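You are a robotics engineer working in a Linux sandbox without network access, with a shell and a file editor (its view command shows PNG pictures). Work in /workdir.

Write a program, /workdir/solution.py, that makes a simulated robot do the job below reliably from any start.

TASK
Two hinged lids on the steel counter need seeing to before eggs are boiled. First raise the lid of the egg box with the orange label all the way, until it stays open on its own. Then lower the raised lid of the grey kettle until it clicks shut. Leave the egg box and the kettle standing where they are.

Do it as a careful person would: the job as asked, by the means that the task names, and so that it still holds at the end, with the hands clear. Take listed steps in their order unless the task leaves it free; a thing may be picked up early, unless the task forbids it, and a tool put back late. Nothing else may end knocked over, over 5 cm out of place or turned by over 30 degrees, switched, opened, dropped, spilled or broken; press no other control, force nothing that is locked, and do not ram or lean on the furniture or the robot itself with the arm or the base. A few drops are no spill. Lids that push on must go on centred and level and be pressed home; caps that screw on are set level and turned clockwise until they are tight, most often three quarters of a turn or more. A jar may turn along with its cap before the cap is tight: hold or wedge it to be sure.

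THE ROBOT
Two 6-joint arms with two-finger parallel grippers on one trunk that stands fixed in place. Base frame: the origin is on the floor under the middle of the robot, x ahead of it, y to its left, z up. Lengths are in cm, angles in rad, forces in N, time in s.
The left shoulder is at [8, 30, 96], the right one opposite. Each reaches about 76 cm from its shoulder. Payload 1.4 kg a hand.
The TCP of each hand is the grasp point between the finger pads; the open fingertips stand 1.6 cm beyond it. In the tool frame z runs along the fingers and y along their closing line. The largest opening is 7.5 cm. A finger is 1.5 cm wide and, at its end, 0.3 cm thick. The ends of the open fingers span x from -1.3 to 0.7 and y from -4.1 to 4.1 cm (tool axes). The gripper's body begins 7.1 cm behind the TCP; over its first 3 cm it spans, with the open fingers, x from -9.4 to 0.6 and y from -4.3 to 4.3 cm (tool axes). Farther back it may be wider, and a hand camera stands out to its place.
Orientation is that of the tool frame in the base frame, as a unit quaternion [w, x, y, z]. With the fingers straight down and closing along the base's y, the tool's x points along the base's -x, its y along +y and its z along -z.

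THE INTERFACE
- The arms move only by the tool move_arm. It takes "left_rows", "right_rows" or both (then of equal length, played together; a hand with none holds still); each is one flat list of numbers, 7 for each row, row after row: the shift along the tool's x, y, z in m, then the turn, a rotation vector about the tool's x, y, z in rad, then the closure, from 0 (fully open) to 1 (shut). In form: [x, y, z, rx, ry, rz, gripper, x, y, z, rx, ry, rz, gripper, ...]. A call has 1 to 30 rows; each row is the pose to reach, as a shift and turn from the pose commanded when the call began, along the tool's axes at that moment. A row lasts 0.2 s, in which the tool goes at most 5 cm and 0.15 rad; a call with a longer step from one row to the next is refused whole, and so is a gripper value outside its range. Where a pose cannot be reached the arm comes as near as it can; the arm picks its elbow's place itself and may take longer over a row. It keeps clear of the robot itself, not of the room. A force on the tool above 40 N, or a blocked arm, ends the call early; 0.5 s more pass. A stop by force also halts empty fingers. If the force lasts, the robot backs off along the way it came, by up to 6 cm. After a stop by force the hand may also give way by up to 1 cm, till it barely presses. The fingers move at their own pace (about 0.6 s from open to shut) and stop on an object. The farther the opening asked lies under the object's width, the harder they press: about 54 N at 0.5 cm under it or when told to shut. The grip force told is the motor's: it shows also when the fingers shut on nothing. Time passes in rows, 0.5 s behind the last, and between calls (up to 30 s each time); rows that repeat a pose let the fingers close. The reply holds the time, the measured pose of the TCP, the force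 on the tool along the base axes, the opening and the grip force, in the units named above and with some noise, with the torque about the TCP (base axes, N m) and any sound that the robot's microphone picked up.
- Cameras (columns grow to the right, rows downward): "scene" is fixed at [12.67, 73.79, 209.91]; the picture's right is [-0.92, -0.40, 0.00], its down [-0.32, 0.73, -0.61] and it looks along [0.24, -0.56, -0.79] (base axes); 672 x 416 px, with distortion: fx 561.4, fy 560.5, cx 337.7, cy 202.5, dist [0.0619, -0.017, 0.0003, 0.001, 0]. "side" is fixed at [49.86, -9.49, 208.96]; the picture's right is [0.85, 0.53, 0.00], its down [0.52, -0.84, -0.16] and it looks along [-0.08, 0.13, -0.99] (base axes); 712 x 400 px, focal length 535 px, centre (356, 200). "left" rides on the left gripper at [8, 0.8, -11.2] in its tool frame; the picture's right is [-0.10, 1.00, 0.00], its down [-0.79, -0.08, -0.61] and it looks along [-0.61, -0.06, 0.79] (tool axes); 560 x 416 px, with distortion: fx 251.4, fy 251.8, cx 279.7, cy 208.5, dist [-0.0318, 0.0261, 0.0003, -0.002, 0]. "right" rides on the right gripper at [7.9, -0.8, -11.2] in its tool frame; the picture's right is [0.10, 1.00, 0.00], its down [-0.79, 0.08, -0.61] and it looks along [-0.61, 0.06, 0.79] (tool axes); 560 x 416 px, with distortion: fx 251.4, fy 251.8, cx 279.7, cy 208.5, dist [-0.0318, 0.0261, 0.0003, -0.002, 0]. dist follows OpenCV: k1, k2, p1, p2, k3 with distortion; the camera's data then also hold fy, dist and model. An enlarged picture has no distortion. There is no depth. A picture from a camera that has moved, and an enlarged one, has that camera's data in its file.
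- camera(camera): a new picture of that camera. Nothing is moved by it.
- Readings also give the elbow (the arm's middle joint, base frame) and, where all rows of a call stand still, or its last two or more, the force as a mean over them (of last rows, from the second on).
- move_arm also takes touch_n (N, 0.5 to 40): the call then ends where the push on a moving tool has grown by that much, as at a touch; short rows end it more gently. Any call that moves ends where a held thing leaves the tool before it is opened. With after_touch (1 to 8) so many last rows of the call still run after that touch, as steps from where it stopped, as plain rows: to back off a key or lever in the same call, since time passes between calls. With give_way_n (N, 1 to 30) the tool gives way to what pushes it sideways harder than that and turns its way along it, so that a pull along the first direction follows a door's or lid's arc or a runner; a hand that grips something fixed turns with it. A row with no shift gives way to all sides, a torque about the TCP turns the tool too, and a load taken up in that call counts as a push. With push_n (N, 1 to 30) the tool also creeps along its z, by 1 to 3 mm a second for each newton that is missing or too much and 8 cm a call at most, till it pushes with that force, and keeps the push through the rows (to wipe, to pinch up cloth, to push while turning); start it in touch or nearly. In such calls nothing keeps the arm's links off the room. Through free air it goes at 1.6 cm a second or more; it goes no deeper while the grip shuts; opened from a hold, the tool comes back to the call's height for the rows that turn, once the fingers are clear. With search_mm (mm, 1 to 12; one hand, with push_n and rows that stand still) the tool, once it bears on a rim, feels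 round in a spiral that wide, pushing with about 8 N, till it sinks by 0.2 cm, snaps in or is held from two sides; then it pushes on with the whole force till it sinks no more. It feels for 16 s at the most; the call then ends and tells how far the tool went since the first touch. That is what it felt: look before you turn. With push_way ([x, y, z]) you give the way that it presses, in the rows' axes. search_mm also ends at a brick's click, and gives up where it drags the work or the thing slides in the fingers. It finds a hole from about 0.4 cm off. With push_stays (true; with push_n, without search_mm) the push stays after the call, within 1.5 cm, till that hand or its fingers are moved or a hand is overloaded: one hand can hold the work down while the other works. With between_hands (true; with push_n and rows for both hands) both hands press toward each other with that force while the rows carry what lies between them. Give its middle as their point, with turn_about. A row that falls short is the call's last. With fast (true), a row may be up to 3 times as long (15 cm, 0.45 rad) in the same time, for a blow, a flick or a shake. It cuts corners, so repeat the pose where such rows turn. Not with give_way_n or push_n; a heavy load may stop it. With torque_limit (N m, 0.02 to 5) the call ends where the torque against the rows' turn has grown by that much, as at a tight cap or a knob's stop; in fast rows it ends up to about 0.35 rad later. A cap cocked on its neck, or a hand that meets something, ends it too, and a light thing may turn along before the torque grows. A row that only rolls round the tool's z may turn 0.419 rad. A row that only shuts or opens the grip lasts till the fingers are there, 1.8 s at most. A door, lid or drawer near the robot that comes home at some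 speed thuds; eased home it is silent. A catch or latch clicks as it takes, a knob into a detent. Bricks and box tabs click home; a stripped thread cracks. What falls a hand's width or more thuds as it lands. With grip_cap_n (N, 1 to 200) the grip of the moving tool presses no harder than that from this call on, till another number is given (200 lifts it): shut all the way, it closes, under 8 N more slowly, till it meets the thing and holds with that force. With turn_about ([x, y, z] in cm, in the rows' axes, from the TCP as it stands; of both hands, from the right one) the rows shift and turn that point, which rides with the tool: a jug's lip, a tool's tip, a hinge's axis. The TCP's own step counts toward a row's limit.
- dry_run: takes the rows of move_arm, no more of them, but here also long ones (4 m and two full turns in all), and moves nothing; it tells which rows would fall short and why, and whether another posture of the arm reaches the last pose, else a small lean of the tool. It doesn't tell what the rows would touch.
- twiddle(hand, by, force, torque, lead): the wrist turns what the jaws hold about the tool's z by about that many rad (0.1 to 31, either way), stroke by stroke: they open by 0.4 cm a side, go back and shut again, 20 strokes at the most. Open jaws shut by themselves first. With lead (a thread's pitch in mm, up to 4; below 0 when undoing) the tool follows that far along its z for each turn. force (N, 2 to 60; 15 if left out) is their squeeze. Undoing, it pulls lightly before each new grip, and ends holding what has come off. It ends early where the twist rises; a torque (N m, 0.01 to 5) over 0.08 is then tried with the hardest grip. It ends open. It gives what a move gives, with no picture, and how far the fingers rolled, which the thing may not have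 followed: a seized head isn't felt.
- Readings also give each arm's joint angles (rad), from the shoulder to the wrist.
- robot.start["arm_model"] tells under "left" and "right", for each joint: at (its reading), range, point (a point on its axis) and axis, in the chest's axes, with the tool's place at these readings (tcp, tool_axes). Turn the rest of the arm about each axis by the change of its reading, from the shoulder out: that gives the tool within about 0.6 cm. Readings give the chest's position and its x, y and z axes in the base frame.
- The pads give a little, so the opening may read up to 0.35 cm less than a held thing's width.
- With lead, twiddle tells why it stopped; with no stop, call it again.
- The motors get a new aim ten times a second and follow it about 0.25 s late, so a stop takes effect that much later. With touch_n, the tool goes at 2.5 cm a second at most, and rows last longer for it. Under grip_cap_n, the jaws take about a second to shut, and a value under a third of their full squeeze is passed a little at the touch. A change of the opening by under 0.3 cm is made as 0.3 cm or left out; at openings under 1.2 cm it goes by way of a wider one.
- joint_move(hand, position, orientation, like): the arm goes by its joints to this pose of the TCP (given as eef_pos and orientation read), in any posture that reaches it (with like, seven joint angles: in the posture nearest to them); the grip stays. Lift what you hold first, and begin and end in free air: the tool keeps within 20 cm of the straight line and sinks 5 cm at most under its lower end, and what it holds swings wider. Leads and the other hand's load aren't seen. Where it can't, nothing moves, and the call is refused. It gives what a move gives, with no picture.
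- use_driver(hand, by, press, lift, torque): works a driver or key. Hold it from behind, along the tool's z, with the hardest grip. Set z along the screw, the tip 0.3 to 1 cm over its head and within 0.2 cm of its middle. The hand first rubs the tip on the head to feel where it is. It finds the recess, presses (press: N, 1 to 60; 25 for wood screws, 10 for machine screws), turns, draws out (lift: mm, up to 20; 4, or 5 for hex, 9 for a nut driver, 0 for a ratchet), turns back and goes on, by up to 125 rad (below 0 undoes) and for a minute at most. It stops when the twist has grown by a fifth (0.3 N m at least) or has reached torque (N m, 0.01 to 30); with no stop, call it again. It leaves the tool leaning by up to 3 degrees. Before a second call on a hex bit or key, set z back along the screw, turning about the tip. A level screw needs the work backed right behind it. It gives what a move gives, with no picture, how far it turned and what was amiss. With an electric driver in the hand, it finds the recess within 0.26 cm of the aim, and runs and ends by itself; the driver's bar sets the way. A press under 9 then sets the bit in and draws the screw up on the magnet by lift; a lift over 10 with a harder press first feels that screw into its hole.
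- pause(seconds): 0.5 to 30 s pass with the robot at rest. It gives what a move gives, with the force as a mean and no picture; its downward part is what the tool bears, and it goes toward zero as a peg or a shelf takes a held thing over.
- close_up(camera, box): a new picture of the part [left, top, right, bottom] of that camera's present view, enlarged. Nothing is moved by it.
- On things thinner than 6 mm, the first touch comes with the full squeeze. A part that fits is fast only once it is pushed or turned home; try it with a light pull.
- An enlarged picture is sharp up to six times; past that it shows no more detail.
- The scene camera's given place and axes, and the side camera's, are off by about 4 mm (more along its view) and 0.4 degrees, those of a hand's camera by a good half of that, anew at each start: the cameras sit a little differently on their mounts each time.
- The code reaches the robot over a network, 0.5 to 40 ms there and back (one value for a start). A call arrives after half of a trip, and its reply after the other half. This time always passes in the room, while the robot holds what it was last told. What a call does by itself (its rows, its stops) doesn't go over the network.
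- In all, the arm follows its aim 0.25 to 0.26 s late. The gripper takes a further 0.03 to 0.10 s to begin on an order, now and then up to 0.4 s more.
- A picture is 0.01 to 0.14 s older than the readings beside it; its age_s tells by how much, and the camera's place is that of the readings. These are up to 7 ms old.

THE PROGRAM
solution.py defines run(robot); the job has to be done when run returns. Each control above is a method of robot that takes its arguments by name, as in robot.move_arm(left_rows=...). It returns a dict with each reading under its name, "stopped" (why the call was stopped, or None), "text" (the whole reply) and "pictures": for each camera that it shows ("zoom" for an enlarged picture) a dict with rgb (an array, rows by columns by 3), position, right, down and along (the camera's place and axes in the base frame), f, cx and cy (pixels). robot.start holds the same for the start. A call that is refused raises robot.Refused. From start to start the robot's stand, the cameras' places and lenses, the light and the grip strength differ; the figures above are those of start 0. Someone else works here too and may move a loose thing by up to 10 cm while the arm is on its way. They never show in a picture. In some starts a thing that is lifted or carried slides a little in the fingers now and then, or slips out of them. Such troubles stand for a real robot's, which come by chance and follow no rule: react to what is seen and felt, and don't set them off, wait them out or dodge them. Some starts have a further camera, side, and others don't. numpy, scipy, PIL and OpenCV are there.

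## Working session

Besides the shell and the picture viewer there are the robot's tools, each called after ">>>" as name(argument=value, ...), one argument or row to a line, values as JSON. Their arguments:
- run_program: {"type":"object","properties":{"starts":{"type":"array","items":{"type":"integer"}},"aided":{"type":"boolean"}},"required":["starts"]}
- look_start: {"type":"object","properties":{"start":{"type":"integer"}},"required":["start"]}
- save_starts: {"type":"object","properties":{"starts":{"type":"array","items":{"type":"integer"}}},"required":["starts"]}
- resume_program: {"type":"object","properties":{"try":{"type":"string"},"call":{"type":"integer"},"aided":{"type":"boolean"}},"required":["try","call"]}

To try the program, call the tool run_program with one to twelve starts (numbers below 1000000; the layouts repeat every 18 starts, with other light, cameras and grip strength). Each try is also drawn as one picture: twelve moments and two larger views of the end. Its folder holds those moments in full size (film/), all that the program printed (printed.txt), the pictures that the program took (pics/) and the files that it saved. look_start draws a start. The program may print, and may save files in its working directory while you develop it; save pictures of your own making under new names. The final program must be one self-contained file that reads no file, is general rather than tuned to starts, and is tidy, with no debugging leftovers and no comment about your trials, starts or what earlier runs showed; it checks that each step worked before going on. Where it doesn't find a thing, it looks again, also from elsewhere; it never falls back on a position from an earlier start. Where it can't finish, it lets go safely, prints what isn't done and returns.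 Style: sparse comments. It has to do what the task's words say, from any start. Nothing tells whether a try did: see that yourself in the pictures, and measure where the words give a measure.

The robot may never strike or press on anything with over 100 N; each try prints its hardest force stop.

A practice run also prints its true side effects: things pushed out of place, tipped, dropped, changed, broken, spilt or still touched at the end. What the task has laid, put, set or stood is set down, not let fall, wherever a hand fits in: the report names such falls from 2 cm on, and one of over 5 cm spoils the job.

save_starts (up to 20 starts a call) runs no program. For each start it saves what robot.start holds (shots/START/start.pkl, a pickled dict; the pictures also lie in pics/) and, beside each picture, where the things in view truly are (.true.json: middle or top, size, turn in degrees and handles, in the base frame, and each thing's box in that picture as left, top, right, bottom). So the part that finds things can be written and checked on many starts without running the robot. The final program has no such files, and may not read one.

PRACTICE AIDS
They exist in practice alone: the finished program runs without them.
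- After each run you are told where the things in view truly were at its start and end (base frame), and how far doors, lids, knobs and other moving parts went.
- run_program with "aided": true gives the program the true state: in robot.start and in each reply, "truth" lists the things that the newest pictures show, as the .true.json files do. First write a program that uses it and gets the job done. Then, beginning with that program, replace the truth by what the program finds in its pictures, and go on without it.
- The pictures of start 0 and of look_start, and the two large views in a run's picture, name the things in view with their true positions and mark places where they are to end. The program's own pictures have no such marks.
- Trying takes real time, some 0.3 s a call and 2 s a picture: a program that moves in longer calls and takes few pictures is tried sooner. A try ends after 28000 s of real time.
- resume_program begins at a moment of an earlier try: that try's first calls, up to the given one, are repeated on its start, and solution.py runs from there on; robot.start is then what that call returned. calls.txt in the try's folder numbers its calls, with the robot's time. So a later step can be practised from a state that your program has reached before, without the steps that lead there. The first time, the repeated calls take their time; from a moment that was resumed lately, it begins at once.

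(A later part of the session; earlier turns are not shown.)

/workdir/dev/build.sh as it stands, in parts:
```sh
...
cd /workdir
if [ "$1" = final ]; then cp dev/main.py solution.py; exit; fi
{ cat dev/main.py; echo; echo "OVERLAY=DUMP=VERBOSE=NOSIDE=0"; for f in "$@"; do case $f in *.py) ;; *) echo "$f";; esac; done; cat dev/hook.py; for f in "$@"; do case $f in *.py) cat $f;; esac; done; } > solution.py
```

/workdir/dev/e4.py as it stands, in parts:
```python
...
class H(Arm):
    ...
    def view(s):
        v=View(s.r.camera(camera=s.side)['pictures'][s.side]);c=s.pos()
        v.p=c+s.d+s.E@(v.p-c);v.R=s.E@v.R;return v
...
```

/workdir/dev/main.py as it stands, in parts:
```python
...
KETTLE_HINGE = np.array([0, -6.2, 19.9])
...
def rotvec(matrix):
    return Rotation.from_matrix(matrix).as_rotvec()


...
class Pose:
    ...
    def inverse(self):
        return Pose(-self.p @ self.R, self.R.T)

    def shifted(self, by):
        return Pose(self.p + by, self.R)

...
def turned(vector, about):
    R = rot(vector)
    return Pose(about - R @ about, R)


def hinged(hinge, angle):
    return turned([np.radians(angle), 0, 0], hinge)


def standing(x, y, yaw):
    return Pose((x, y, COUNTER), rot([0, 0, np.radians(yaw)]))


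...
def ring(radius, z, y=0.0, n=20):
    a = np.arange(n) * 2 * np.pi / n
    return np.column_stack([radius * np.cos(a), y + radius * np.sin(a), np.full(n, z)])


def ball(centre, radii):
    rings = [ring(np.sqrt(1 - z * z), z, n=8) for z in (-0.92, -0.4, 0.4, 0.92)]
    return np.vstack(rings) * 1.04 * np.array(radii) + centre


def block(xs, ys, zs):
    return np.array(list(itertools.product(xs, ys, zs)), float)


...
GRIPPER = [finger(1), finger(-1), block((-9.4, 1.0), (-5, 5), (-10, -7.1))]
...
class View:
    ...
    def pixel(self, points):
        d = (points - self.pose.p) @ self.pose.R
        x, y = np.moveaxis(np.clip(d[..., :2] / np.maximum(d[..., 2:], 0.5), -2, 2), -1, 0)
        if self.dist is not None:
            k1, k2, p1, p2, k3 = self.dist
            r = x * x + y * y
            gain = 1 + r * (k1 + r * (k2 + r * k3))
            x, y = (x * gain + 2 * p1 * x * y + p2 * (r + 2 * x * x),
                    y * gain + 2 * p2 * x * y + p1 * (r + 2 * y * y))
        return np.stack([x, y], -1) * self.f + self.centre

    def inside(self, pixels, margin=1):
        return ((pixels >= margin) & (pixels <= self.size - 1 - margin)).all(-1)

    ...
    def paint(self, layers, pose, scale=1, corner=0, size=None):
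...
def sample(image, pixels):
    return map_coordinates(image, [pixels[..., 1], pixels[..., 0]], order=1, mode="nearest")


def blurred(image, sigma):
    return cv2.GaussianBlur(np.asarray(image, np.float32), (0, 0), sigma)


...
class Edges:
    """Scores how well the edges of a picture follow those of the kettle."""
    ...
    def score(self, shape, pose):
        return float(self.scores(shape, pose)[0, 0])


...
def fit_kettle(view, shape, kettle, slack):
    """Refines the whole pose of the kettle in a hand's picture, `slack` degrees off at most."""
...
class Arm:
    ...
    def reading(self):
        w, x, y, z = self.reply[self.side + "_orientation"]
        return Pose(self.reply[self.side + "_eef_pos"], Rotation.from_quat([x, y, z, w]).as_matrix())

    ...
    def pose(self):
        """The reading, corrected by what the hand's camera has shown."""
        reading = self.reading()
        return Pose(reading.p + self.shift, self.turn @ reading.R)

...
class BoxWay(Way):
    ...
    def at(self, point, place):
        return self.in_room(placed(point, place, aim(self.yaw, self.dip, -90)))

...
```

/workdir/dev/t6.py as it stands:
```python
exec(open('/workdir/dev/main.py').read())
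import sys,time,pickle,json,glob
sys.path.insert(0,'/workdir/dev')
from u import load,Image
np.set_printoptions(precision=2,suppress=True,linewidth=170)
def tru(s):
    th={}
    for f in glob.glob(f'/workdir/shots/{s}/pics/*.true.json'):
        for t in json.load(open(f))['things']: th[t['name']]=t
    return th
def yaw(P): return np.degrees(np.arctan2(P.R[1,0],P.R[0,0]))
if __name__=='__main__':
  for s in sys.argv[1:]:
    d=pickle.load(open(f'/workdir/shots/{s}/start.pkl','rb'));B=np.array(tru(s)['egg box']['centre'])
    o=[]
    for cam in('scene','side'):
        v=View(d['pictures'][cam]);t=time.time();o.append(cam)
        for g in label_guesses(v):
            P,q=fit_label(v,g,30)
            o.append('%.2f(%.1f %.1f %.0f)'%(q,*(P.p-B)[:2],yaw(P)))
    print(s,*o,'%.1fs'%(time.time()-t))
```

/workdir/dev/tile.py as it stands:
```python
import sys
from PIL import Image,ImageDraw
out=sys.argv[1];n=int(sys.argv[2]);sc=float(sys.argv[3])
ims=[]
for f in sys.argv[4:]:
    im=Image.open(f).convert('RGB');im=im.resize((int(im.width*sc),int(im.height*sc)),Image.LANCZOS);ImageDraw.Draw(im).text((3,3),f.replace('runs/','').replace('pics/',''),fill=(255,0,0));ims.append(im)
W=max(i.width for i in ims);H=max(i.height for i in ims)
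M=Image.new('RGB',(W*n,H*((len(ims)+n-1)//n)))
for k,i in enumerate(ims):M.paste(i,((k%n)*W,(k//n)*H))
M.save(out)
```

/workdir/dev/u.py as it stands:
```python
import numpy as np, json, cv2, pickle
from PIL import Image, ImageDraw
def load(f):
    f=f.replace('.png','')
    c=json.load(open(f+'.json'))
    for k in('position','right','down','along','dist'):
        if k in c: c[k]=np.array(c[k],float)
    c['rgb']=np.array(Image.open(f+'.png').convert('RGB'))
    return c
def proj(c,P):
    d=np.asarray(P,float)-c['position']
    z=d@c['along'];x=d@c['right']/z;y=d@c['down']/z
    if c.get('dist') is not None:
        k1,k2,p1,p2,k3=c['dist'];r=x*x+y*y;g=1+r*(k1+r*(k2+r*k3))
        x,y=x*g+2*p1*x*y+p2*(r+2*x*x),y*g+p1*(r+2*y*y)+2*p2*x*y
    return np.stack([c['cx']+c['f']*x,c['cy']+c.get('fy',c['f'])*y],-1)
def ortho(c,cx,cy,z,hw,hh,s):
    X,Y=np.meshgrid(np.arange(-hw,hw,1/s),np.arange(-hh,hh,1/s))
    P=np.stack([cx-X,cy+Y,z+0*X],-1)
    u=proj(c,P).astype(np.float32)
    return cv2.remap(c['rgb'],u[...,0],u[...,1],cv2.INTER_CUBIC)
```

```bash
cd /workdir; sed 's/| egg box[^|]*//' runs/015_start0/log.txt | cut -c1-200; python3 dev/tile.py dev/m0.png 5 0.64 $(ls runs/015_start0/pics/*left.png | tail -n +2)
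```

```text
take_in ('kettle',) {} missing [] {'egg box': None, 'kettle': [54.5, 22.3, 0.2]}  | kettle [55.0, 18.9, 100.8] y-90.0 t0 lid 81.8
    fit_kettle 0.68 [55.32 23.97 90.04] [ 4.57  4.22 -1.16]
  reg True ncc 0.00 lid 0.0 d [-2.63  0.32  0.95] E [-4.56 -4.23  1.4 ] tip [-11.89  -9.01  28.18]  | kettle [55.0, 18.9, 100.8] y-90.0 t0 lid 81.8
    fit_kettle 0.66 [53.83 22.33 90.71] [-0.2   0.29  2.43]
  reg True ncc 0.00 lid 0.0 d [-2.39  0.38  1.19] E [-4.44 -4.43 -0.81] tip [-4.84 -8.33 27.64]  | kettle [55.0, 18.9, 100.8] y-90.0 t0 lid 81.8
      play t47.9 err [ 0.02  0.02 -0.01] [-0.06 -0.06  0.07] w 2.34 F [-3.0, 1.1, 0.2] None []  | kettle [55.0, 18.9, 100.8] y-90.0 t0 lid 81.8
      play t49.2 err [ 0.07 -0.04  0.07] [ 0.05 -1.07  0.88] w 2.37 F [-0.1, -1.1, 0.4] None []  | kettle [55.0, 18.8, 100.8] y-90.0 t0 lid 70.5
      play t51.0 err [-0.04  0.11  0.11] [-0.37 -0.12  0.41] w 2.37 F [-4.6, -0.3, 0.1] None []  | kettle [55.0, 18.8, 100.8] y-90.0 t0 lid 55.0
      play t52.7 err [ 0.06  0.17 -0.03] [0.31 0.55 0.3 ] w 2.37 F [-3.3, 0.4, -0.2] None []  | kettle [55.3, 18.8, 100.8] y-90.0 t0 lid 39.3
      play t54.2 err [ 0.1   0.18 -0.06] [0.64 0.53 0.15] w 2.34 F [4.2, -2.3, 4.0] None []  | kettle [55.4, 18.8, 100.8] y-90.0 t0 lid 24.5
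      play t55.8 err [ 0.07  0.03 -0.2 ] [ 0.19  0.31 -0.33] w 2.34 F [-0.6, 0.3, 0.7] None []  | kettle [55.4, 18.8, 100.8] y-90.0 t0 lid 10.7
      play t56.7 err [ 0.06  0.06 -0.31] [0.02 0.51 0.08] w 2.34 F [3.9, -0.5, 3.8] None []  | kettle [55.5, 18.8, 100.8] y-90.0 t0 lid 3.1
      play t57.4 err [ 0.08 -0.07 -0.04] [ 0.47 -0.01 -0.12] w 2.34 F [4.8, -1.4, 3.4] click []  | kettle [55.5, 18.8, 100.8] y-90.0 t0 lid -0.0
```

View /workdir/dev/m0.png

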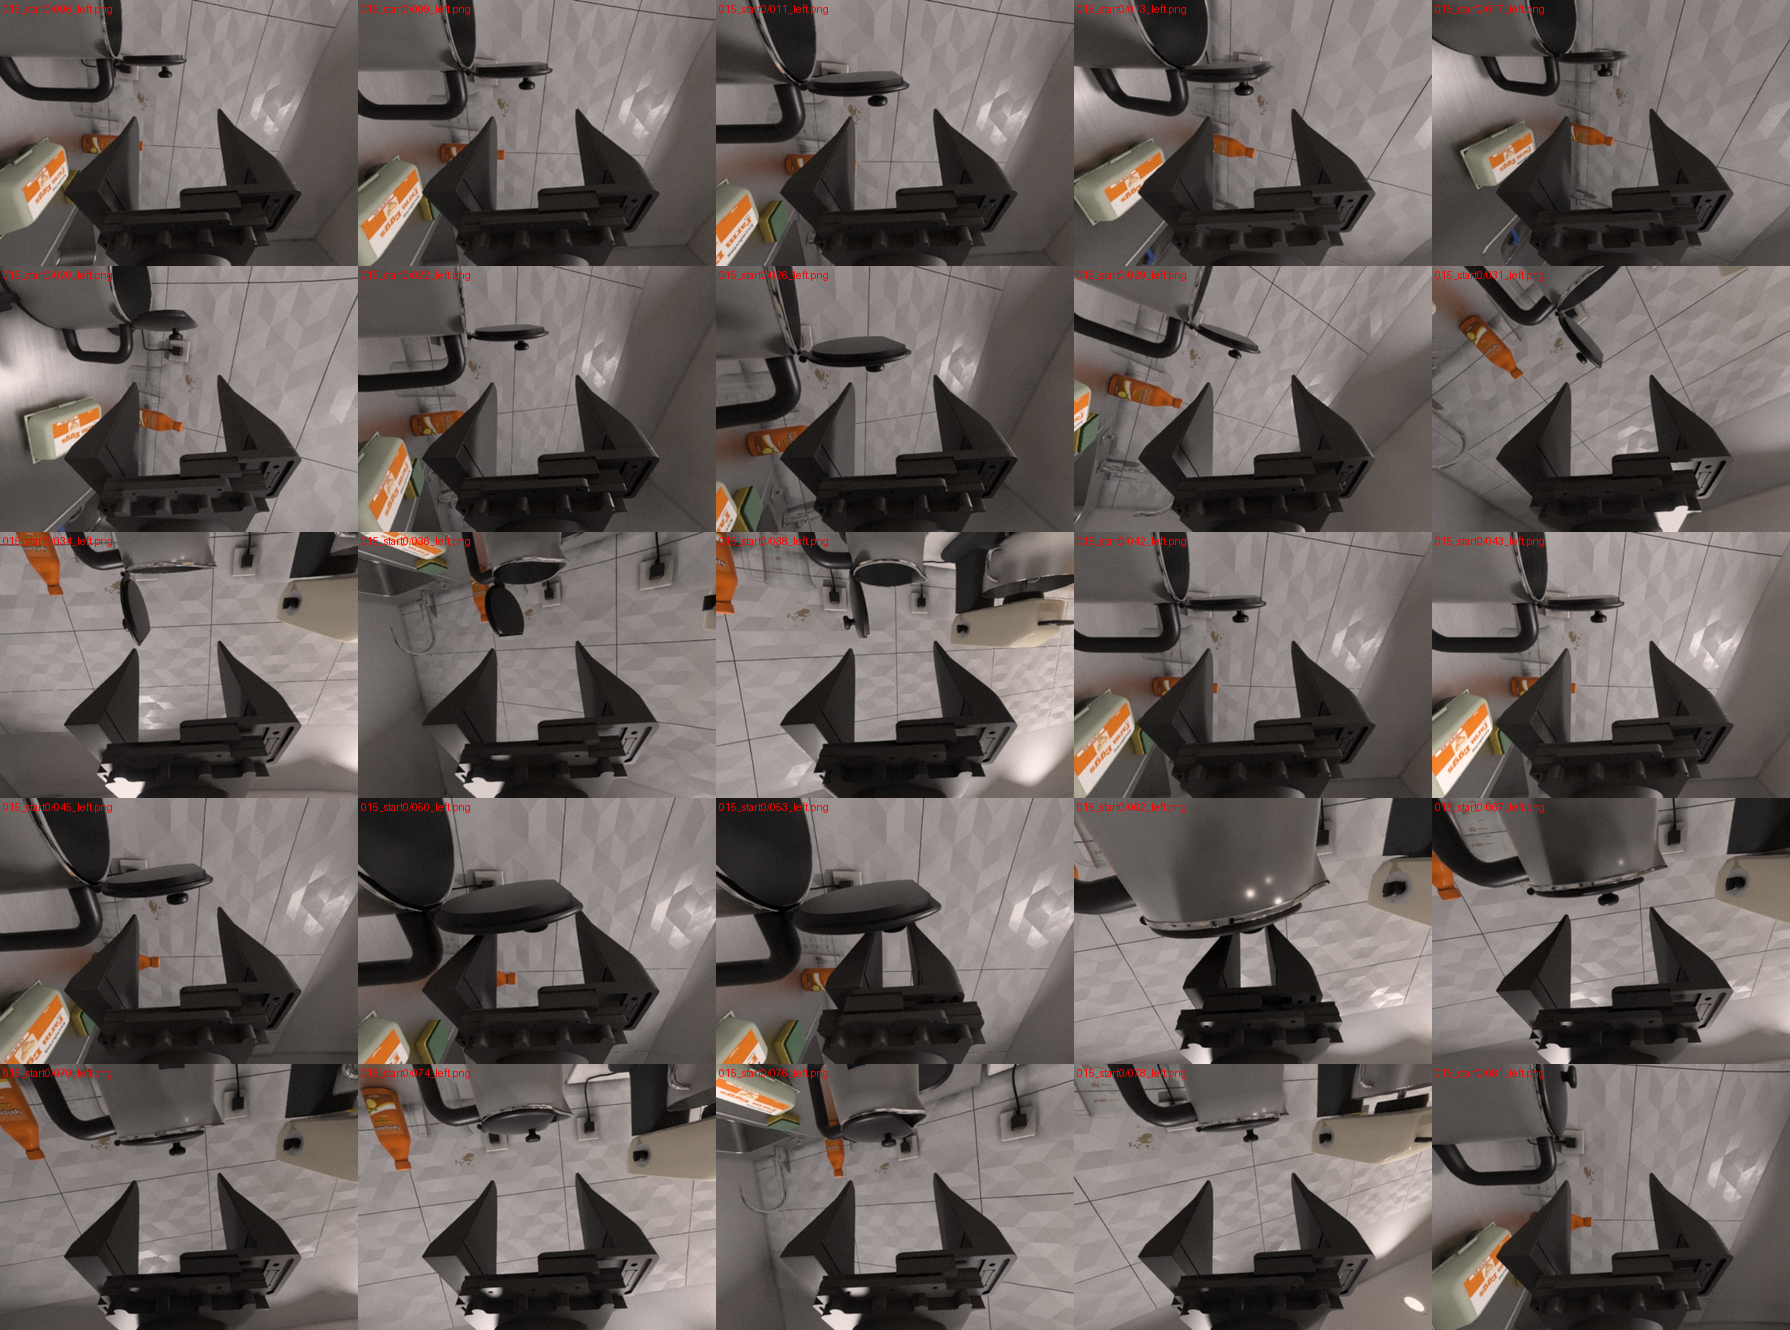

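```bash
cd /workdir; cat > dev/t9.py <<'EOF'
exec(open('/workdir/dev/t6.py').read().split("if __name__")[0])
P0=dict(rb=7.8,rm=7.1,zm=10.,rt=5.9,ri=5.55,rl=5.9,cut=4.0,cutp=4.0,zl0=19.6,zl1=20.1,rd=3.0,zd=20.7,rp=5.2,zp=19.1,ky=1.5,kz=22.0,kr=1.3,kh=0.6,
 h0z=18.3,h1y=-10.8,h1z=18.0,h2y=-12.7,h2z=16.0,h3y=-12.7,h3z=6.5,h4y=-11.2,h4z=4.9,h5z=4.5,hr=1.1,sy=8.0,sz=15.5,sb=6.2,ly=0.0,st=0.45)
class Shape(KettleShape):
    def __init__(self,lid,P):
        g=type('G',(),P)
        bar=[(0,-6.9,g.h0z),(0,g.h1y,g.h1z),(0,g.h2y,g.h2z),(0,g.h3y,g.h3z),(0,g.h4y,g.h4z),(0,-8.3,g.h5z)]
        self.fittings=[np.vstack([ball(a,g.hr),ball(b,g.hr)]) for a,b in zip(bar,bar[1:])]
        self.fittings.append(turned([0,0,np.radians(210)],np.zeros(3))(block((9.7,12.2),(-1.2,1.2),(2,2.6))))
        spout=np.array([[-3.3,4.9,19.6],[3.3,4.9,19.6],[-0.5,g.sy,19.6],[0.5,g.sy,19.6]])
        self.foot=np.vstack([ring(g.rb,0),ring(g.rb,1)])
        self.body=[np.vstack([ring(g.rb,1),ring(g.rm,10),ring(g.rt,19.6)]),np.vstack([spout,[0,g.sb,g.sz]])]
        self.mouth=[ring(g.ri,19.6),spout-(0,0.5,0)]
        plug=ring(g.rp,g.zp);plug[:,1]=np.minimum(plug[:,1],g.cutp)
        dome=np.vstack([ring(g.rl,g.zl0),ring(g.rl,g.zl1),ring(g.rd,g.zd)]);dome[:,1]=np.minimum(dome[:,1],g.cut)
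        stem=np.vstack([ring(g.st,z,g.ky,6) for z in(20.5,g.kz)])
        self.lid=[hinged(KETTLE_HINGE,lid)(part) for part in(np.vstack([plug,dome]),stem,ball((0,g.ky,g.kz),(g.kr,g.kr,g.kh)))]
def outline(view,layers,pose):
    """index pairs, t, normals, contrast"""
    ids=np.round(250*view.paint([(part,(i+1.5)/250) for i,(part,_) in enumerate(layers)],pose)).astype(int)
    dark=np.array([0]+[d for _,d in layers]);out=[];off=0
    for i,(part,d) in enumerate(layers,1):
        u=view.pixel(pose(part));h=cv2.convexHull(u.astype(np.float32),returnPoints=False)[:,0];h2=np.roll(h,-1)
        L=np.linalg.norm(u[h2]-u[h],axis=1);at=np.r_[0,np.cumsum(L)];s=np.arange(1,at[-1],3.);k=np.searchsorted(at,s)-1
        t=(s-at[k])/L[k];a,b=h[k],h2[k];n=((u[b]-u[a])/L[k,None])[:,::-1]*(1,-1)
        px=view.pixel(pose(part[a]+t[:,None]*(part[b]-part[a])))
        inn,outr=(map_coordinates(ids,(px+e*n).T[::-1],order=0,mode='nearest') for e in(-1.5,2.5))
        keep=(inn==i)&(outr<i)&(dark[outr]!=d)&view.inside(px,4)&(sample(view.clear,px)>0.5)
        out.append((a[keep]+off,b[keep]+off,t[keep],n[keep],(d-dark[outr])[keep]));off+=len(part)
    return [np.concatenate(x) for x in zip(*out)]
def match(view,grey,px,n,contrast,R):
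    s=np.arange(-R-.5,R+.6,0.5);line=px[:,None]+s[:,None]*n[:,None]
    v=sample(grey,line);g=(v[:,2:]-v[:,:-2])*np.sign(contrast)[:,None];s=s[1:-1]
    g=g*view.inside(line[:,1:-1])*(sample(view.clear,line[:,1:-1])>.5)
    k=(g*(1-0.5*(s/R)**2)).argmax(1);best=g[np.arange(len(g)),k]
    return px+s[k,None]*n,np.abs(contrast)**.5*np.clip(best/(np.abs(best)+0.08),0,1)
def greyof(view): return blurred(np.sqrt(view.rgb.mean(2)/np.median(view.rgb)),0.8)
def icp(view,shape,kettle,Rs=(12,8,6,4,3,3)):
    grey=greyof(view);mid=np.array([0,-6,20.]);k0=kettle
    for R in Rs:
        layers=shape.layers(kettle.inverse()(view.pose.p));V=np.vstack([p for p,_ in layers])
        a,b,t,n,c=outline(view,layers,kettle);X=V[a]+t[:,None]*(V[b]-V[a])
        goal,w=match(view,grey,view.pixel(kettle(X)),n,c,R)
        mv=lambda v:(kettle@turned(v[3:]/10,mid)).shifted(v[:3])
        def res(v):
            K=mv(v);return np.r_[((view.pixel(K(X))-goal)*n).sum(1)*w,0.3*(K(mid)-k0(mid)),5*rotvec(K.R@k0.R.T)]
        kettle=mv(least_squares(res,np.zeros(6),loss='soft_l1',f_scale=0.5,max_nfev=8).x)
    return kettle,(a,b,t,n,goal,w)
def handview(f):
    pic=load(f);st=pickle.load(open('/workdir/shots/%s/start.pkl'%f.split('start')[1].split('/')[0],'rb'))
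    class R:pass
    r=R();r.start=st;arm=Arm(r,'left');cam=arm.reading().inverse()@View(st['pictures']['left']).pose
    tool=View(pic).pose@cam.inverse();v=View(pic,[tool(p) for p in GRIPPER]);v.tool=tool;return v
def dataset():
    D=[]
    for f in sorted(glob.glob('/workdir/runs/015_start0/pics/*left.png'))[1:]:
        i=int(f.split('/')[-1][:3])
        if i in(53,62,50):continue
        D.append((handview(f),81.8 if i<60 else 0,standing(55+0.5*(i>60),22,0),f[-28:]))
    for f in sorted(glob.glob('/workdir/runs/013_start1/pics/*left.png'))[1:]:
        D.append((handview(f),81.8 if len(D)<25 else 0,standing(60+0.9*(len(D)>=25),12,0),f[-28:]))
    for i in(4,6,38): f='/workdir/runs/011_start1/pics/%03d_left.png'%i;D.append((handview(f),81.8 if i<30 else 0,standing(60,12,0),f[-28:]))
    return D
def ov(view,shape,K,sc=2):
    im=cv2.resize(view.rgb,None,fx=sc,fy=sc,interpolation=cv2.INTER_CUBIC).clip(0,255)*min(1.6,200/np.percentile(view.rgb,90))
    m=view.paint(shape.layers(K.inverse()(view.pose.p)),K,sc,0,view.size*sc);im[np.hypot(*np.gradient(m))>0.1]=(255,0,0);return im.clip(0,255).astype(np.uint8)[:260*sc]
if __name__=='__main__':
    D=dataset();fits=[]
    for v,lid,K,name in D:
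        t=time.time();S=Shape(lid,P0);K1,q=fit_kettle(v,S,K,12);t1=time.time();K2,_=icp(v,S,K1);fits.append((K2.p,K2.R))
        T=K@K2.inverse()@v.tool
        print(name,'%.2f'%q,'%.2f'%Edges(v,.7,1.2).score(S,K2),'d',T.p-v.tool.p,'E',np.degrees(rotvec(T.R@v.tool.R.T)),'%.1f %.2f'%(t1-t,time.time()-t1))
    pickle.dump(fits,open('/workdir/dev/fits.pkl','wb'))
EOF
python3 dev/t9.py
```

```text
015_start0/pics/006_left.png 0.65 0.67 d [-1.77 -0.04  0.49] E [-4.68 -3.91  0.24] 0.4 0.12
015_start0/pics/009_left.png 0.69 0.68 d [-1.92 -0.06  0.93] E [-4.42 -3.8   0.58] 0.3 0.10
015_start0/pics/011_left.png 0.63 0.62 d [-2.    0.21  1.19] E [-4.42 -3.36 -0.6 ] 0.5 0.11
015_start0/pics/013_left.png 0.64 0.62 d [-1.42 -0.35  1.25] E [-4.36 -4.2  -0.07] 0.5 0.11
015_start0/pics/017_left.png 0.69 0.68 d [-1.54 -0.5   0.93] E [-4.21 -3.87  0.69] 0.4 0.10
015_start0/pics/020_left.png 0.66 0.66 d [-1.74 -0.83  0.6 ] E [-4.01 -4.07  1.05] 0.4 0.09
015_start0/pics/022_left.png 0.68 0.65 d [-2.13  0.49  1.37] E [-4.87 -2.31 -0.48] 0.4 0.10
015_start0/pics/026_left.png 0.66 0.65 d [-2.43  0.51  1.03] E [-4.39 -3.26 -1.01] 0.6 0.09
015_start0/pics/029_left.png 0.69 0.68 d [-3.52  0.59 -1.05] E [-5.23 -9.44 -0.69] 0.4 0.09
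015_start0/pics/031_left.png 0.67 0.67 d [-1.87 -0.18  1.12] E [-4.24 -3.74  0.02] 0.4 0.09
015_start0/pics/034_left.png 0.68 0.68 d [-1.83  0.12  1.32] E [-3.17 -3.6   0.12] 0.4 0.08
015_start0/pics/036_left.png 0.71 0.69 d [-0.98  0.6   1.33] E [-0.78 -2.69  0.69] 0.3 0.09
015_start0/pics/038_left.png 0.68 0.66 d [-1.27 -0.42  0.93] E [-4.1  -4.08  0.14] 0.3 0.09
015_start0/pics/042_left.png 0.68 0.66 d [-1.86 -0.08  1.05] E [-4.48 -3.5   1.94] 0.4 0.10
015_start0/pics/043_left.png 0.68 0.67 d [-1.9  -0.14  1.09] E [-4.52 -3.49  2.36] 0.3 0.10
015_start0/pics/045_left.png 0.61 0.60 d [-1.17 -0.03  1.49] E [-3.38 -0.71 -0.29] 0.4 0.10
015_start0/pics/067_left.png 0.55 0.53 d [-1.05  0.21  1.3 ] E [-3.48 -3.64 -1.61] 0.4 0.09
015_start0/pics/070_left.png 0.61 0.59 d [-0.9   0.53  1.29] E [-3.61 -2.89 -2.69] 0.4 0.09
015_start0/pics/074_left.png 0.65 0.63 d [-1.23  0.8   0.49] E [-4.05 -6.31 -2.06] 0.3 0.09
015_start0/pics/076_left.png 0.64 0.62 d [0.12 0.86 0.3 ] E [-1.81 -5.71 -3.  ] 0.4 0.10
015_start0/pics/078_left.png 0.61 0.59 d [-1.79 -0.38  0.87] E [-4.65 -3.95  0.72] 0.4 0.12
015_start0/pics/081_left.png 0.69 0.68 d [-2.13  0.47  0.42] E [-4.95 -5.81 -0.27] 0.4 0.10
013_start1/pics/382_left.png 0.71 0.70 d [-0.71  0.09 -0.06] E [ 0.92 -2.34  1.73] 0.3 0.08
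013_start1/pics/386_left.png 0.66 0.63 d [-0.72  0.11  0.71] E [ 0.09 -1.75  2.6 ] 0.4 0.08
013_start1/pics/390_left.png 0.64 0.62 d [-0.44 -0.05 -0.07] E [ 0.46 -0.72  2.21] 0.4 0.09
013_start1/pics/402_left.png 0.64 0.57 d [ 0.16  0.7  -1.06] E [-0.25 -1.62  0.8 ] 0.4 0.09
011_start1/pics/004_left.png 0.69 0.68 d [-0.61  0.64 -0.04] E [ 0.86 -1.11  0.84] 0.3 0.09
011_start1/pics/006_left.png 0.64 0.64 d [-0.5   0.11 -0.17] E [ 0.64 -0.82  1.21] 0.4 0.08
011_start1/pics/038_left.png 0.69 0.67 d [-0.3   1.13 -1.35] E [ 0.44 -4.54 -1.1 ] 0.3 0.08
```

```bash
cd /workdir; cat > dev/t10.py <<'EOF'
exec(open('/workdir/dev/t9.py').read().split("\nif __name__")[0])
from scipy.sparse import lil_matrix
D=dataset();Ks=[Pose(*f) for f in pickle.load(open('/workdir/dev/fits.pkl','rb'))]
names=[k for k in P0 if k not in('rb','zm','ly')];P=dict(P0);run_=np.array([0 if '015_' in d[3] else 1 for d in D]);mid=np.array([0,-6,20.])
for it,R in enumerate((6,5,4,3,3,2.5)):
    M=[]
    for (v,lid,K,name),Kf in zip(D,Ks):
        layers=Shape(lid,P).layers(Kf.inverse()(v.pose.p));V=np.vstack([p for p,_ in layers]);a,b,t,n,c=outline(v,layers,Kf)
        goal,w=match(v,greyof(v),v.pixel(Kf(V[a]+t[:,None]*(V[b]-V[a]))),n,c,R)
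        J=[]
        for k in names:
            V2=np.vstack([p for p,_ in Shape(lid,P|{k:P[k]+0.01}).layers(Kf.inverse()(v.pose.p))]);J.append((V2-V)/0.01)
        J=np.array(J);M.append((V[a]+t[:,None]*(V[b]-V[a]),J[:,a]+t[None,:,None]*(J[:,b]-J[:,a]),goal,w,n))
    n_=len(names);base=np.array([P[k]-P0[k] for k in names])
    def res(x):
        r=[0.7*(x[:n_]+base)];err=[]
        for i,((v,lid,K,name),Kf,(X,J,goal,w,n)) in enumerate(zip(D,Ks,M)):
            y=x[n_+6*i:n_+6*i+6];Kn=(Kf@turned(y[3:]/10,mid)).shifted(y[:3])
            e=((v.pixel(Kn(X+np.tensordot(x[:n_],J,1)))-goal)*n).sum(1)*w;r.append(np.sign(e)*np.sqrt(np.sqrt(1+(e/.5)**2)-1+1e-12)*.5)
            T=K@Kn.inverse()@v.tool;err.append(np.r_[T.p-v.tool.p,np.degrees(rotvec(T.R@v.tool.R.T))/2.5])
        err=np.array(err)
        for k in(0,1):r.append(3*(err[run_==k]-err[run_==k].mean(0)).ravel())
        res.err=err;return np.concatenate(r)
    x=least_squares(res,np.zeros(n_+6*len(D)),max_nfev=6).x;r=res(x)
    for k,d in zip(names,x):P[k]+=d
    Ks=[(Kf@turned(x[n_+6*i+3:n_+6*i+6]/10,mid)).shifted(x[n_+6*i:n_+6*i+3]) for i,Kf in enumerate(Ks)]
    print(it,(r**2).sum(),res.err[run_==0].mean(0),res.err[run_==1].mean(0),flush=True)
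print({k:round(float(v),2) for k,v in P.items()});pickle.dump(P,open('/workdir/dev/P.pkl','wb'))
ims=[ov(D[i][0],Shape(D[i][1],P),Ks[i]) for i in(2,5,11,16,24,28)]
Image.fromarray(np.vstack([np.hstack([im[:520,:1000] for im in ims[i:i+2]]) for i in(0,2,4)])).save('/workdir/dev/m0.png')
EOF
time python3 dev/t10.py
```

```text
0 1498.1820153435428 [-1.57 -0.21  0.87 -1.21 -1.58  0.27] [-0.43 -0.15 -0.28  0.6  -0.58  1.12]
1 1229.3915024680366 [-1.43 -0.3   0.93 -1.16 -1.45  0.39] [-0.29 -0.26 -0.21  0.67 -0.38  1.3 ]
2 1078.4543577539278 [-1.43 -0.3   0.89 -1.15 -1.52  0.37] [-0.28 -0.3  -0.22  0.65 -0.42  1.37]
3 847.1950374798809 [-1.37 -0.3   0.92 -1.16 -1.46  0.37] [-0.25 -0.32 -0.22  0.65 -0.39  1.4 ]
4 839.9215876782541 [-1.38 -0.3   0.89 -1.15 -1.5   0.35] [-0.24 -0.33 -0.22  0.65 -0.4   1.41]
5 712.4152345816667 [-1.35 -0.3   0.92 -1.17 -1.45  0.35] [-0.24 -0.33 -0.22  0.64 -0.39  1.42]
{'rb': 7.8, 'rm': 7.0, 'zm': 10.0, 'rt': 5.94, 'ri': 5.64, 'rl': 5.8, 'cut': 4.29, 'cutp': 3.81, 'zl0': 20.0, 'zl1': 20.21, 'rd': 3.37, 'zd': 20.68, 'rp': 5.66, 'zp': 19.41, 'ky': 1.28, 'kz': 22.16, 'kr': 1.24, 'kh': 0.59, 'h0z': 17.87, 'h1y': -10.26, 'h1z': 18.09, 'h2y': -12.06, 'h2z': 16.54, 'h3y': -12.64, 'h3z': 6.74, 'h4y': -11.43, 'h4z': 4.89, 'h5z': 3.86, 'hr': 1.13, 'sy': 7.88, 'sz': 15.31, 'sb': 6.03, 'ly': 0.0, 'st': 0.53}
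real	1m51.063s
user	1m52.275s
sys	0m1.196s
```

View /workdir/dev/m0.png

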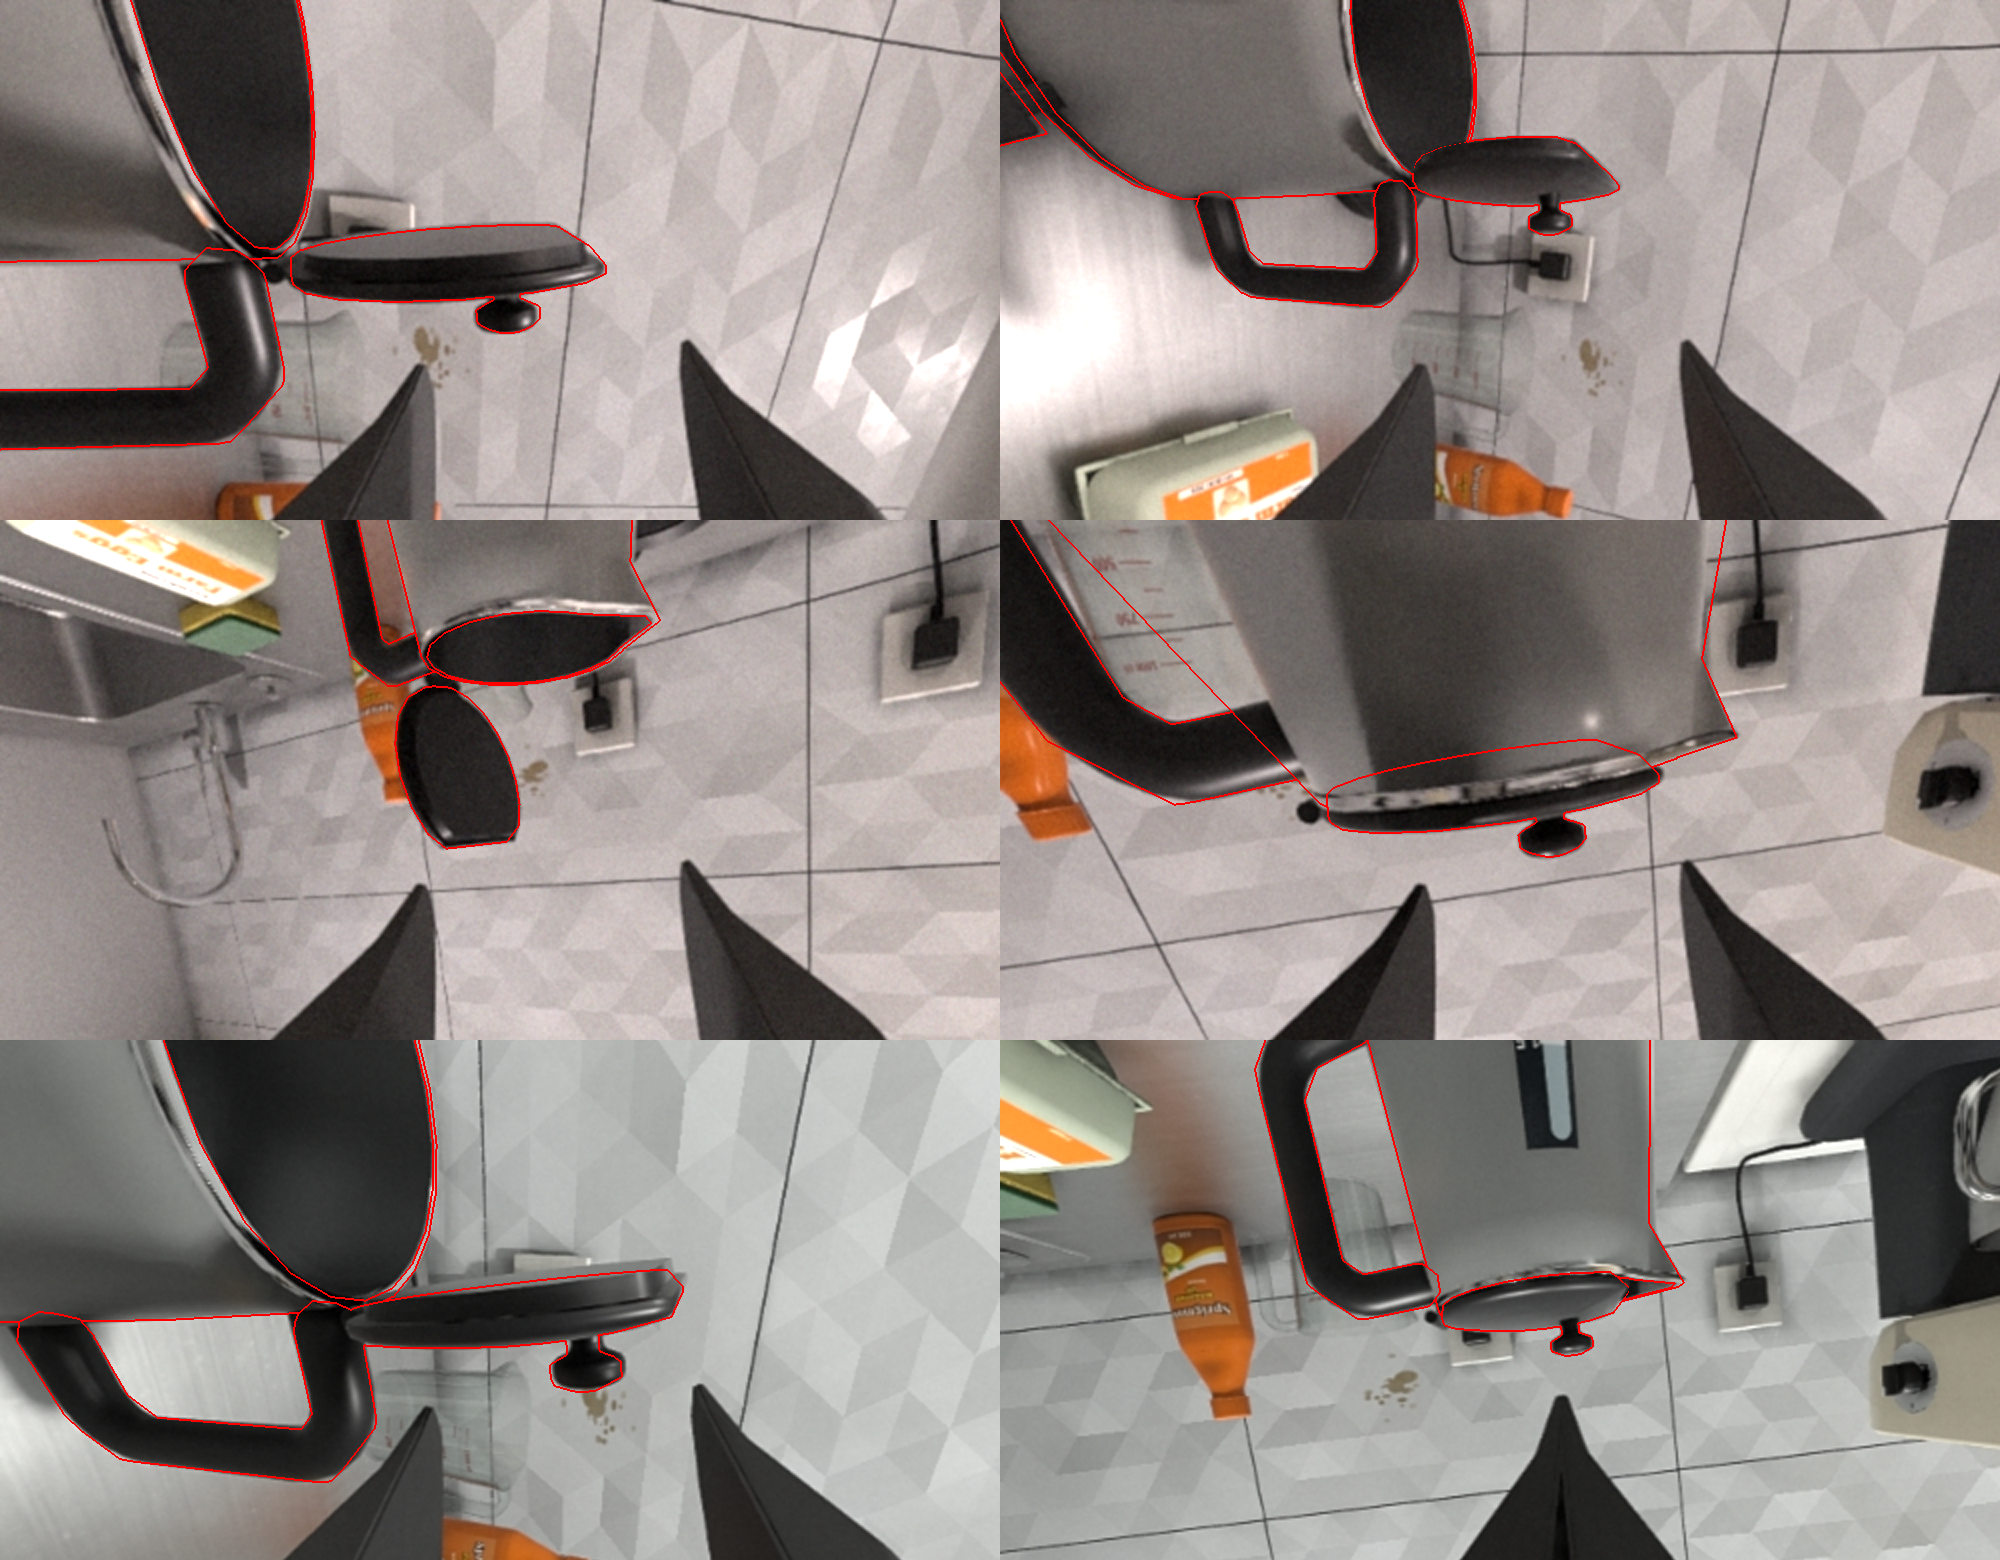

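```bash
cd /workdir; python3 - <<'EOF'
s=open('dev/main.py').read()
s=s.replace("np.maximum(d[..., 2:], 0.5), -2, 2), -1, 0)","np.maximum(d[..., 2:], 0.5), -20, 20), -1, 0)").replace("r = x * x + y * y\n","r = np.minimum(x * x + y * y, 2.2)\n")
s=s.replace("""            x, y = (x * gain + 2 * p1 * x * y + p2 * (r + 2 * x * x),
                    y * gain + 2 * p2 * x * y + p1 * (r + 2 * y * y))""","""            gain += 2 * (p1 * np.clip(y, -2, 2) + p2 * np.clip(x, -2, 2))
            x, y = x * gain + p2 * r, y * gain + p1 * r""")
open('dev/main.py','w').write(s)
s=open('dev/t9.py').read()
s=s.replace("def outline(","        self.lid[0][:,2]=np.maximum(self.lid[0][:,2],19.95)\ndef outline(")
open('dev/t9.py','w').write(s)
EOF
python3 dev/t10.py | tail -2
cat > dev/t11.py <<'EOF'
exec(open('/workdir/dev/t9.py').read().split("\nif __name__")[0])
P=pickle.load(open('/workdir/dev/P.pkl','rb'));D=dataset()
for v,lid,K,name in D:
    S=Shape(lid,P);K1,q=fit_kettle(v,S,K,12);K2,_=icp(v,S,K1);o=[]
    for KK in(K1,K2):
        T=K@KK.inverse()@v.tool;o+=['d',T.p-v.tool.p,'E',np.degrees(rotvec(T.R@v.tool.R.T))]
    print(name[:3],name[-12:-9],'%.2f'%q,'%.2f'%Edges(v,.7,1.2).score(S,K2),*o)
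EOF
python3 dev/t11.py
```

```text
5 732.9749811579995 [-1.33 -0.29  0.97 -1.18 -1.37  0.38] [-0.24 -0.22 -0.17  0.68 -0.41  1.2 ]
{'rb': 7.8, 'rm': 7.02, 'zm': 10.0, 'rt': 5.93, 'ri': 5.63, 'rl': 5.82, 'cut': 4.26, 'cutp': 3.73, 'zl0': 19.89, 'zl1': 20.2, 'rd': 3.55, 'zd': 20.68, 'rp': 5.48, 'zp': 19.33, 'ky': 1.29, 'kz': 22.17, 'kr': 1.24, 'kh': 0.59, 'h0z': 17.88, 'h1y': -10.25, 'h1z': 18.1, 'h2y': -12.06, 'h2z': 16.53, 'h3y': -12.67, 'h3z': 6.66, 'h4y': -11.4, 'h4z': 4.81, 'h5z': 3.82, 'hr': 1.13, 'sy': 7.82, 'sz': 15.24, 'sb': 6.05, 'ly': 0.0, 'st': 0.52}
015 006 0.73 0.72 d [-2.39 -0.33  0.16] E [-3.35 -4.52  0.69] d [-2.   -0.29  0.53] E [-3.51 -3.44  0.89]
015 009 0.75 0.74 d [-2.04 -0.25  0.73] E [-3.63 -4.23  1.26] d [-1.87 -0.5   0.97] E [-3.52 -3.26  2.63]
015 011 0.66 0.65 d [-1.85 -0.03  0.85] E [-3.48 -4.55 -0.33] d [-1.74 -0.05  0.85] E [-3.29 -4.07 -0.44]
015 013 0.70 0.66 d [-2.17 -0.4   1.82] E [-2.78 -4.29  1.24] d [-1.4  -0.6   1.21] E [-3.05 -3.71  0.33]
015 017 0.70 0.69 d [-1.87 -0.75  1.24] E [-3.45 -3.49  1.2 ] d [-1.49 -0.85  0.98] E [-3.06 -3.24  1.2 ]
015 020 0.68 0.66 d [-1.57 -0.95  0.47] E [-3.53 -3.54  0.59] d [-1.37 -1.08  0.46] E [-3.22 -3.34  1.32]
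015 022 0.75 0.69 d [-2.4  -0.61  0.75] E [-4.94 -4.12  4.4 ] d [-1.71  0.39  1.23] E [-3.72 -2.1  -0.79]
015 026 0.70 0.70 d [-2.9   0.51 -0.  ] E [-4.55 -9.44 -1.29] d [-2.67  0.45 -0.03] E [-4.91 -9.59 -1.36]
015 029 0.73 0.73 d [-3.17 -1.46 -0.63] E [-5.01 -8.23  6.68] d [-3.3  -1.59 -0.7 ] E [-5.35 -8.47  7.3 ]
015 031 0.72 0.70 d [-2.13 -0.37  0.72] E [-2.92 -5.04  0.16] d [-1.22 -0.59  0.79] E [-3.26 -4.25  0.29]
015 034 0.75 0.74 d [-2.02 -0.39  0.89] E [-2.26 -5.24  1.29] d [-1.19 -0.38  1.12] E [-2.35 -4.21  0.72]
015 036 0.72 0.71 d [-1.26  0.74  1.  ] E [-0.89 -4.13  0.6 ] d [-1.24  0.29  1.23] E [-0.46 -3.31  1.55]
015 038 0.73 0.72 d [-1.67 -0.92  0.38] E [-2.5  -5.91  0.66] d [-1.05 -0.99  0.67] E [-2.79 -4.44  1.32]
015 042 0.74 0.73 d [-1.84 -0.25  0.76] E [-3.81 -4.15  2.21] d [-1.73 -0.38  0.94] E [-3.6  -3.37  2.9 ]
015 043 0.74 0.73 d [-1.89 -0.19  0.7 ] E [-3.81 -4.4   1.85] d [-1.73 -0.37  0.94] E [-3.62 -3.4   2.85]
015 045 0.64 0.64 d [-1.7  -0.09  0.97] E [-3.53 -4.42 -0.1 ] d [-1.65 -0.1   0.98] E [-3.28 -4.09 -0.29]
015 067 0.66 0.64 d [-1.25 -0.24  1.42] E [-2.19 -4.59  1.48] d [-0.91 -0.15  1.45] E [-2.57 -3.91  0.87]
015 070 0.75 0.72 d [-0.86 -0.21  1.49] E [-2.13 -2.43 -0.  ] d [-0.68 -0.38  1.58] E [-2.58 -1.71  1.38]
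015 074 0.59 0.62 d [-0.27 -0.17  1.19] E [-5.93 -4.16  3.96] d [-0.61 -0.15  1.31] E [-2.51 -3.01  1.36]
015 076 0.64 0.56 d [-2.36  0.26  2.1 ] E [-2.49 -2.08  6.37] d [-0.5   0.08  1.34] E [-1.06 -2.07  2.16]
015 078 0.68 0.74 d [-1.22 -0.67  1.38] E [-2.61 -2.18  1.31] d [-1.3  -0.94  0.45] E [-2.17 -6.43  2.22]
015 081 0.72 0.70 d [-1.61  1.16  0.87] E [-3.73 -3.18 -3.58] d [-1.36  0.35  0.93] E [-3.65 -2.8  -0.09]
013 382 0.73 0.70 d [-0.97 -0.43  0.02] E [ 1.86 -2.02  2.75] d [-0.6  -0.48  0.07] E [ 2.14 -1.36  3.21]
013 386 0.72 0.69 d [-1.38 -0.33  0.8 ] E [ 1.93 -2.24  2.96] d [-0.67 -0.25  0.64] E [ 1.56 -1.19  3.29]
013 390 0.72 0.71 d [-0.58 -0.08  0.09] E [ 1.35 -0.34  3.6 ] d [-0.47 -0.13  0.02] E [1.47 0.   3.67]
013 402 0.67 0.62 d [-0.03  0.44 -0.98] E [-1.3  -2.72  2.51] d [-0.4   0.26 -1.02] E [ 0.98 -3.16  2.94]
011 004 0.71 0.70 d [-0.56 -0.36 -0.67] E [ 2.09 -2.34  2.96] d [ 0.07 -0.34 -0.42] E [ 1.88 -1.53  3.05]
011 006 0.71 0.69 d [-0.49 -0.37 -0.81] E [ 2.28 -2.65  2.44] d [ 0.12 -0.33 -0.51] E [ 1.88 -1.13  2.7 ]
011 038 0.67 0.67 d [ 0.4   0.65 -0.09] E [ 2.02 -0.58 -0.19] d [ 0.41  0.06 -0.07] E [1.58 0.1  2.2 ]
```

```bash
cd /workdir; cat > dev/t12.py <<'EOF'
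exec(open('/workdir/dev/t6.py').read().split("if __name__")[0])
tiles=[]
for s in sorted(map(int,__import__('os').listdir('/workdir/shots')))[:32]:
    class R:pass
    r=R();r.start=pickle.load(open(f'/workdir/shots/{s}/start.pkl','rb'));arm=Arm(r,'right');v=View(r.start['pictures']['right']);T=arm.reading()
    cam=T.inverse()@v.pose
    if s<6:print(s,cam.p,cam.R[:,2],v.f,v.size)
    for sg in(-1,1):
        x,z=np.meshgrid(np.arange(-1.5,1.5,0.025),np.arange(1.5,-1.5,-0.025))
        tip=np.array([0.6,3.75*sg,1.6]);ray=tip-cam.p;ray/=np.linalg.norm(ray);e1=np.cross(ray,[1,0,0]);e1/=np.linalg.norm(e1);e2=np.cross(e1,ray)
        u=v.pixel(T(tip+x[...,None]*e1+z[...,None]*e2));im=np.stack([sample(v.rgb[...,c],u) for c in range(3)],-1)*1.3
        im[60,::3]=im[::3,60]=(255,0,0);tiles.append(im.clip(0,255).astype(np.uint8))
Image.fromarray(np.vstack([np.hstack(tiles[i:i+16]) for i in range(0,64,16)])).save('/workdir/dev/m0.png')
EOF
python3 dev/t12.py
```

```text
0 [  7.9   -0.83 -11.31] [-0.61  0.06  0.79] [251.4 251.8] [560 416]
1 [  7.92  -0.66 -11.28] [-0.61  0.06  0.79] [251.4 251.8] [560 416]
2 [  7.92  -0.65 -11.31] [-0.61  0.06  0.79] [251.4 251.8] [560 416]
3 [  7.98  -0.88 -11.31] [-0.61  0.06  0.79] [251.4 251.8] [560 416]
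4 [  7.88  -0.81 -11.26] [-0.61  0.06  0.79] [251.4 251.8] [560 416]
5 [  8.04  -0.72 -11.27] [-0.61  0.06  0.79] [251.4 251.8] [560 416]
```

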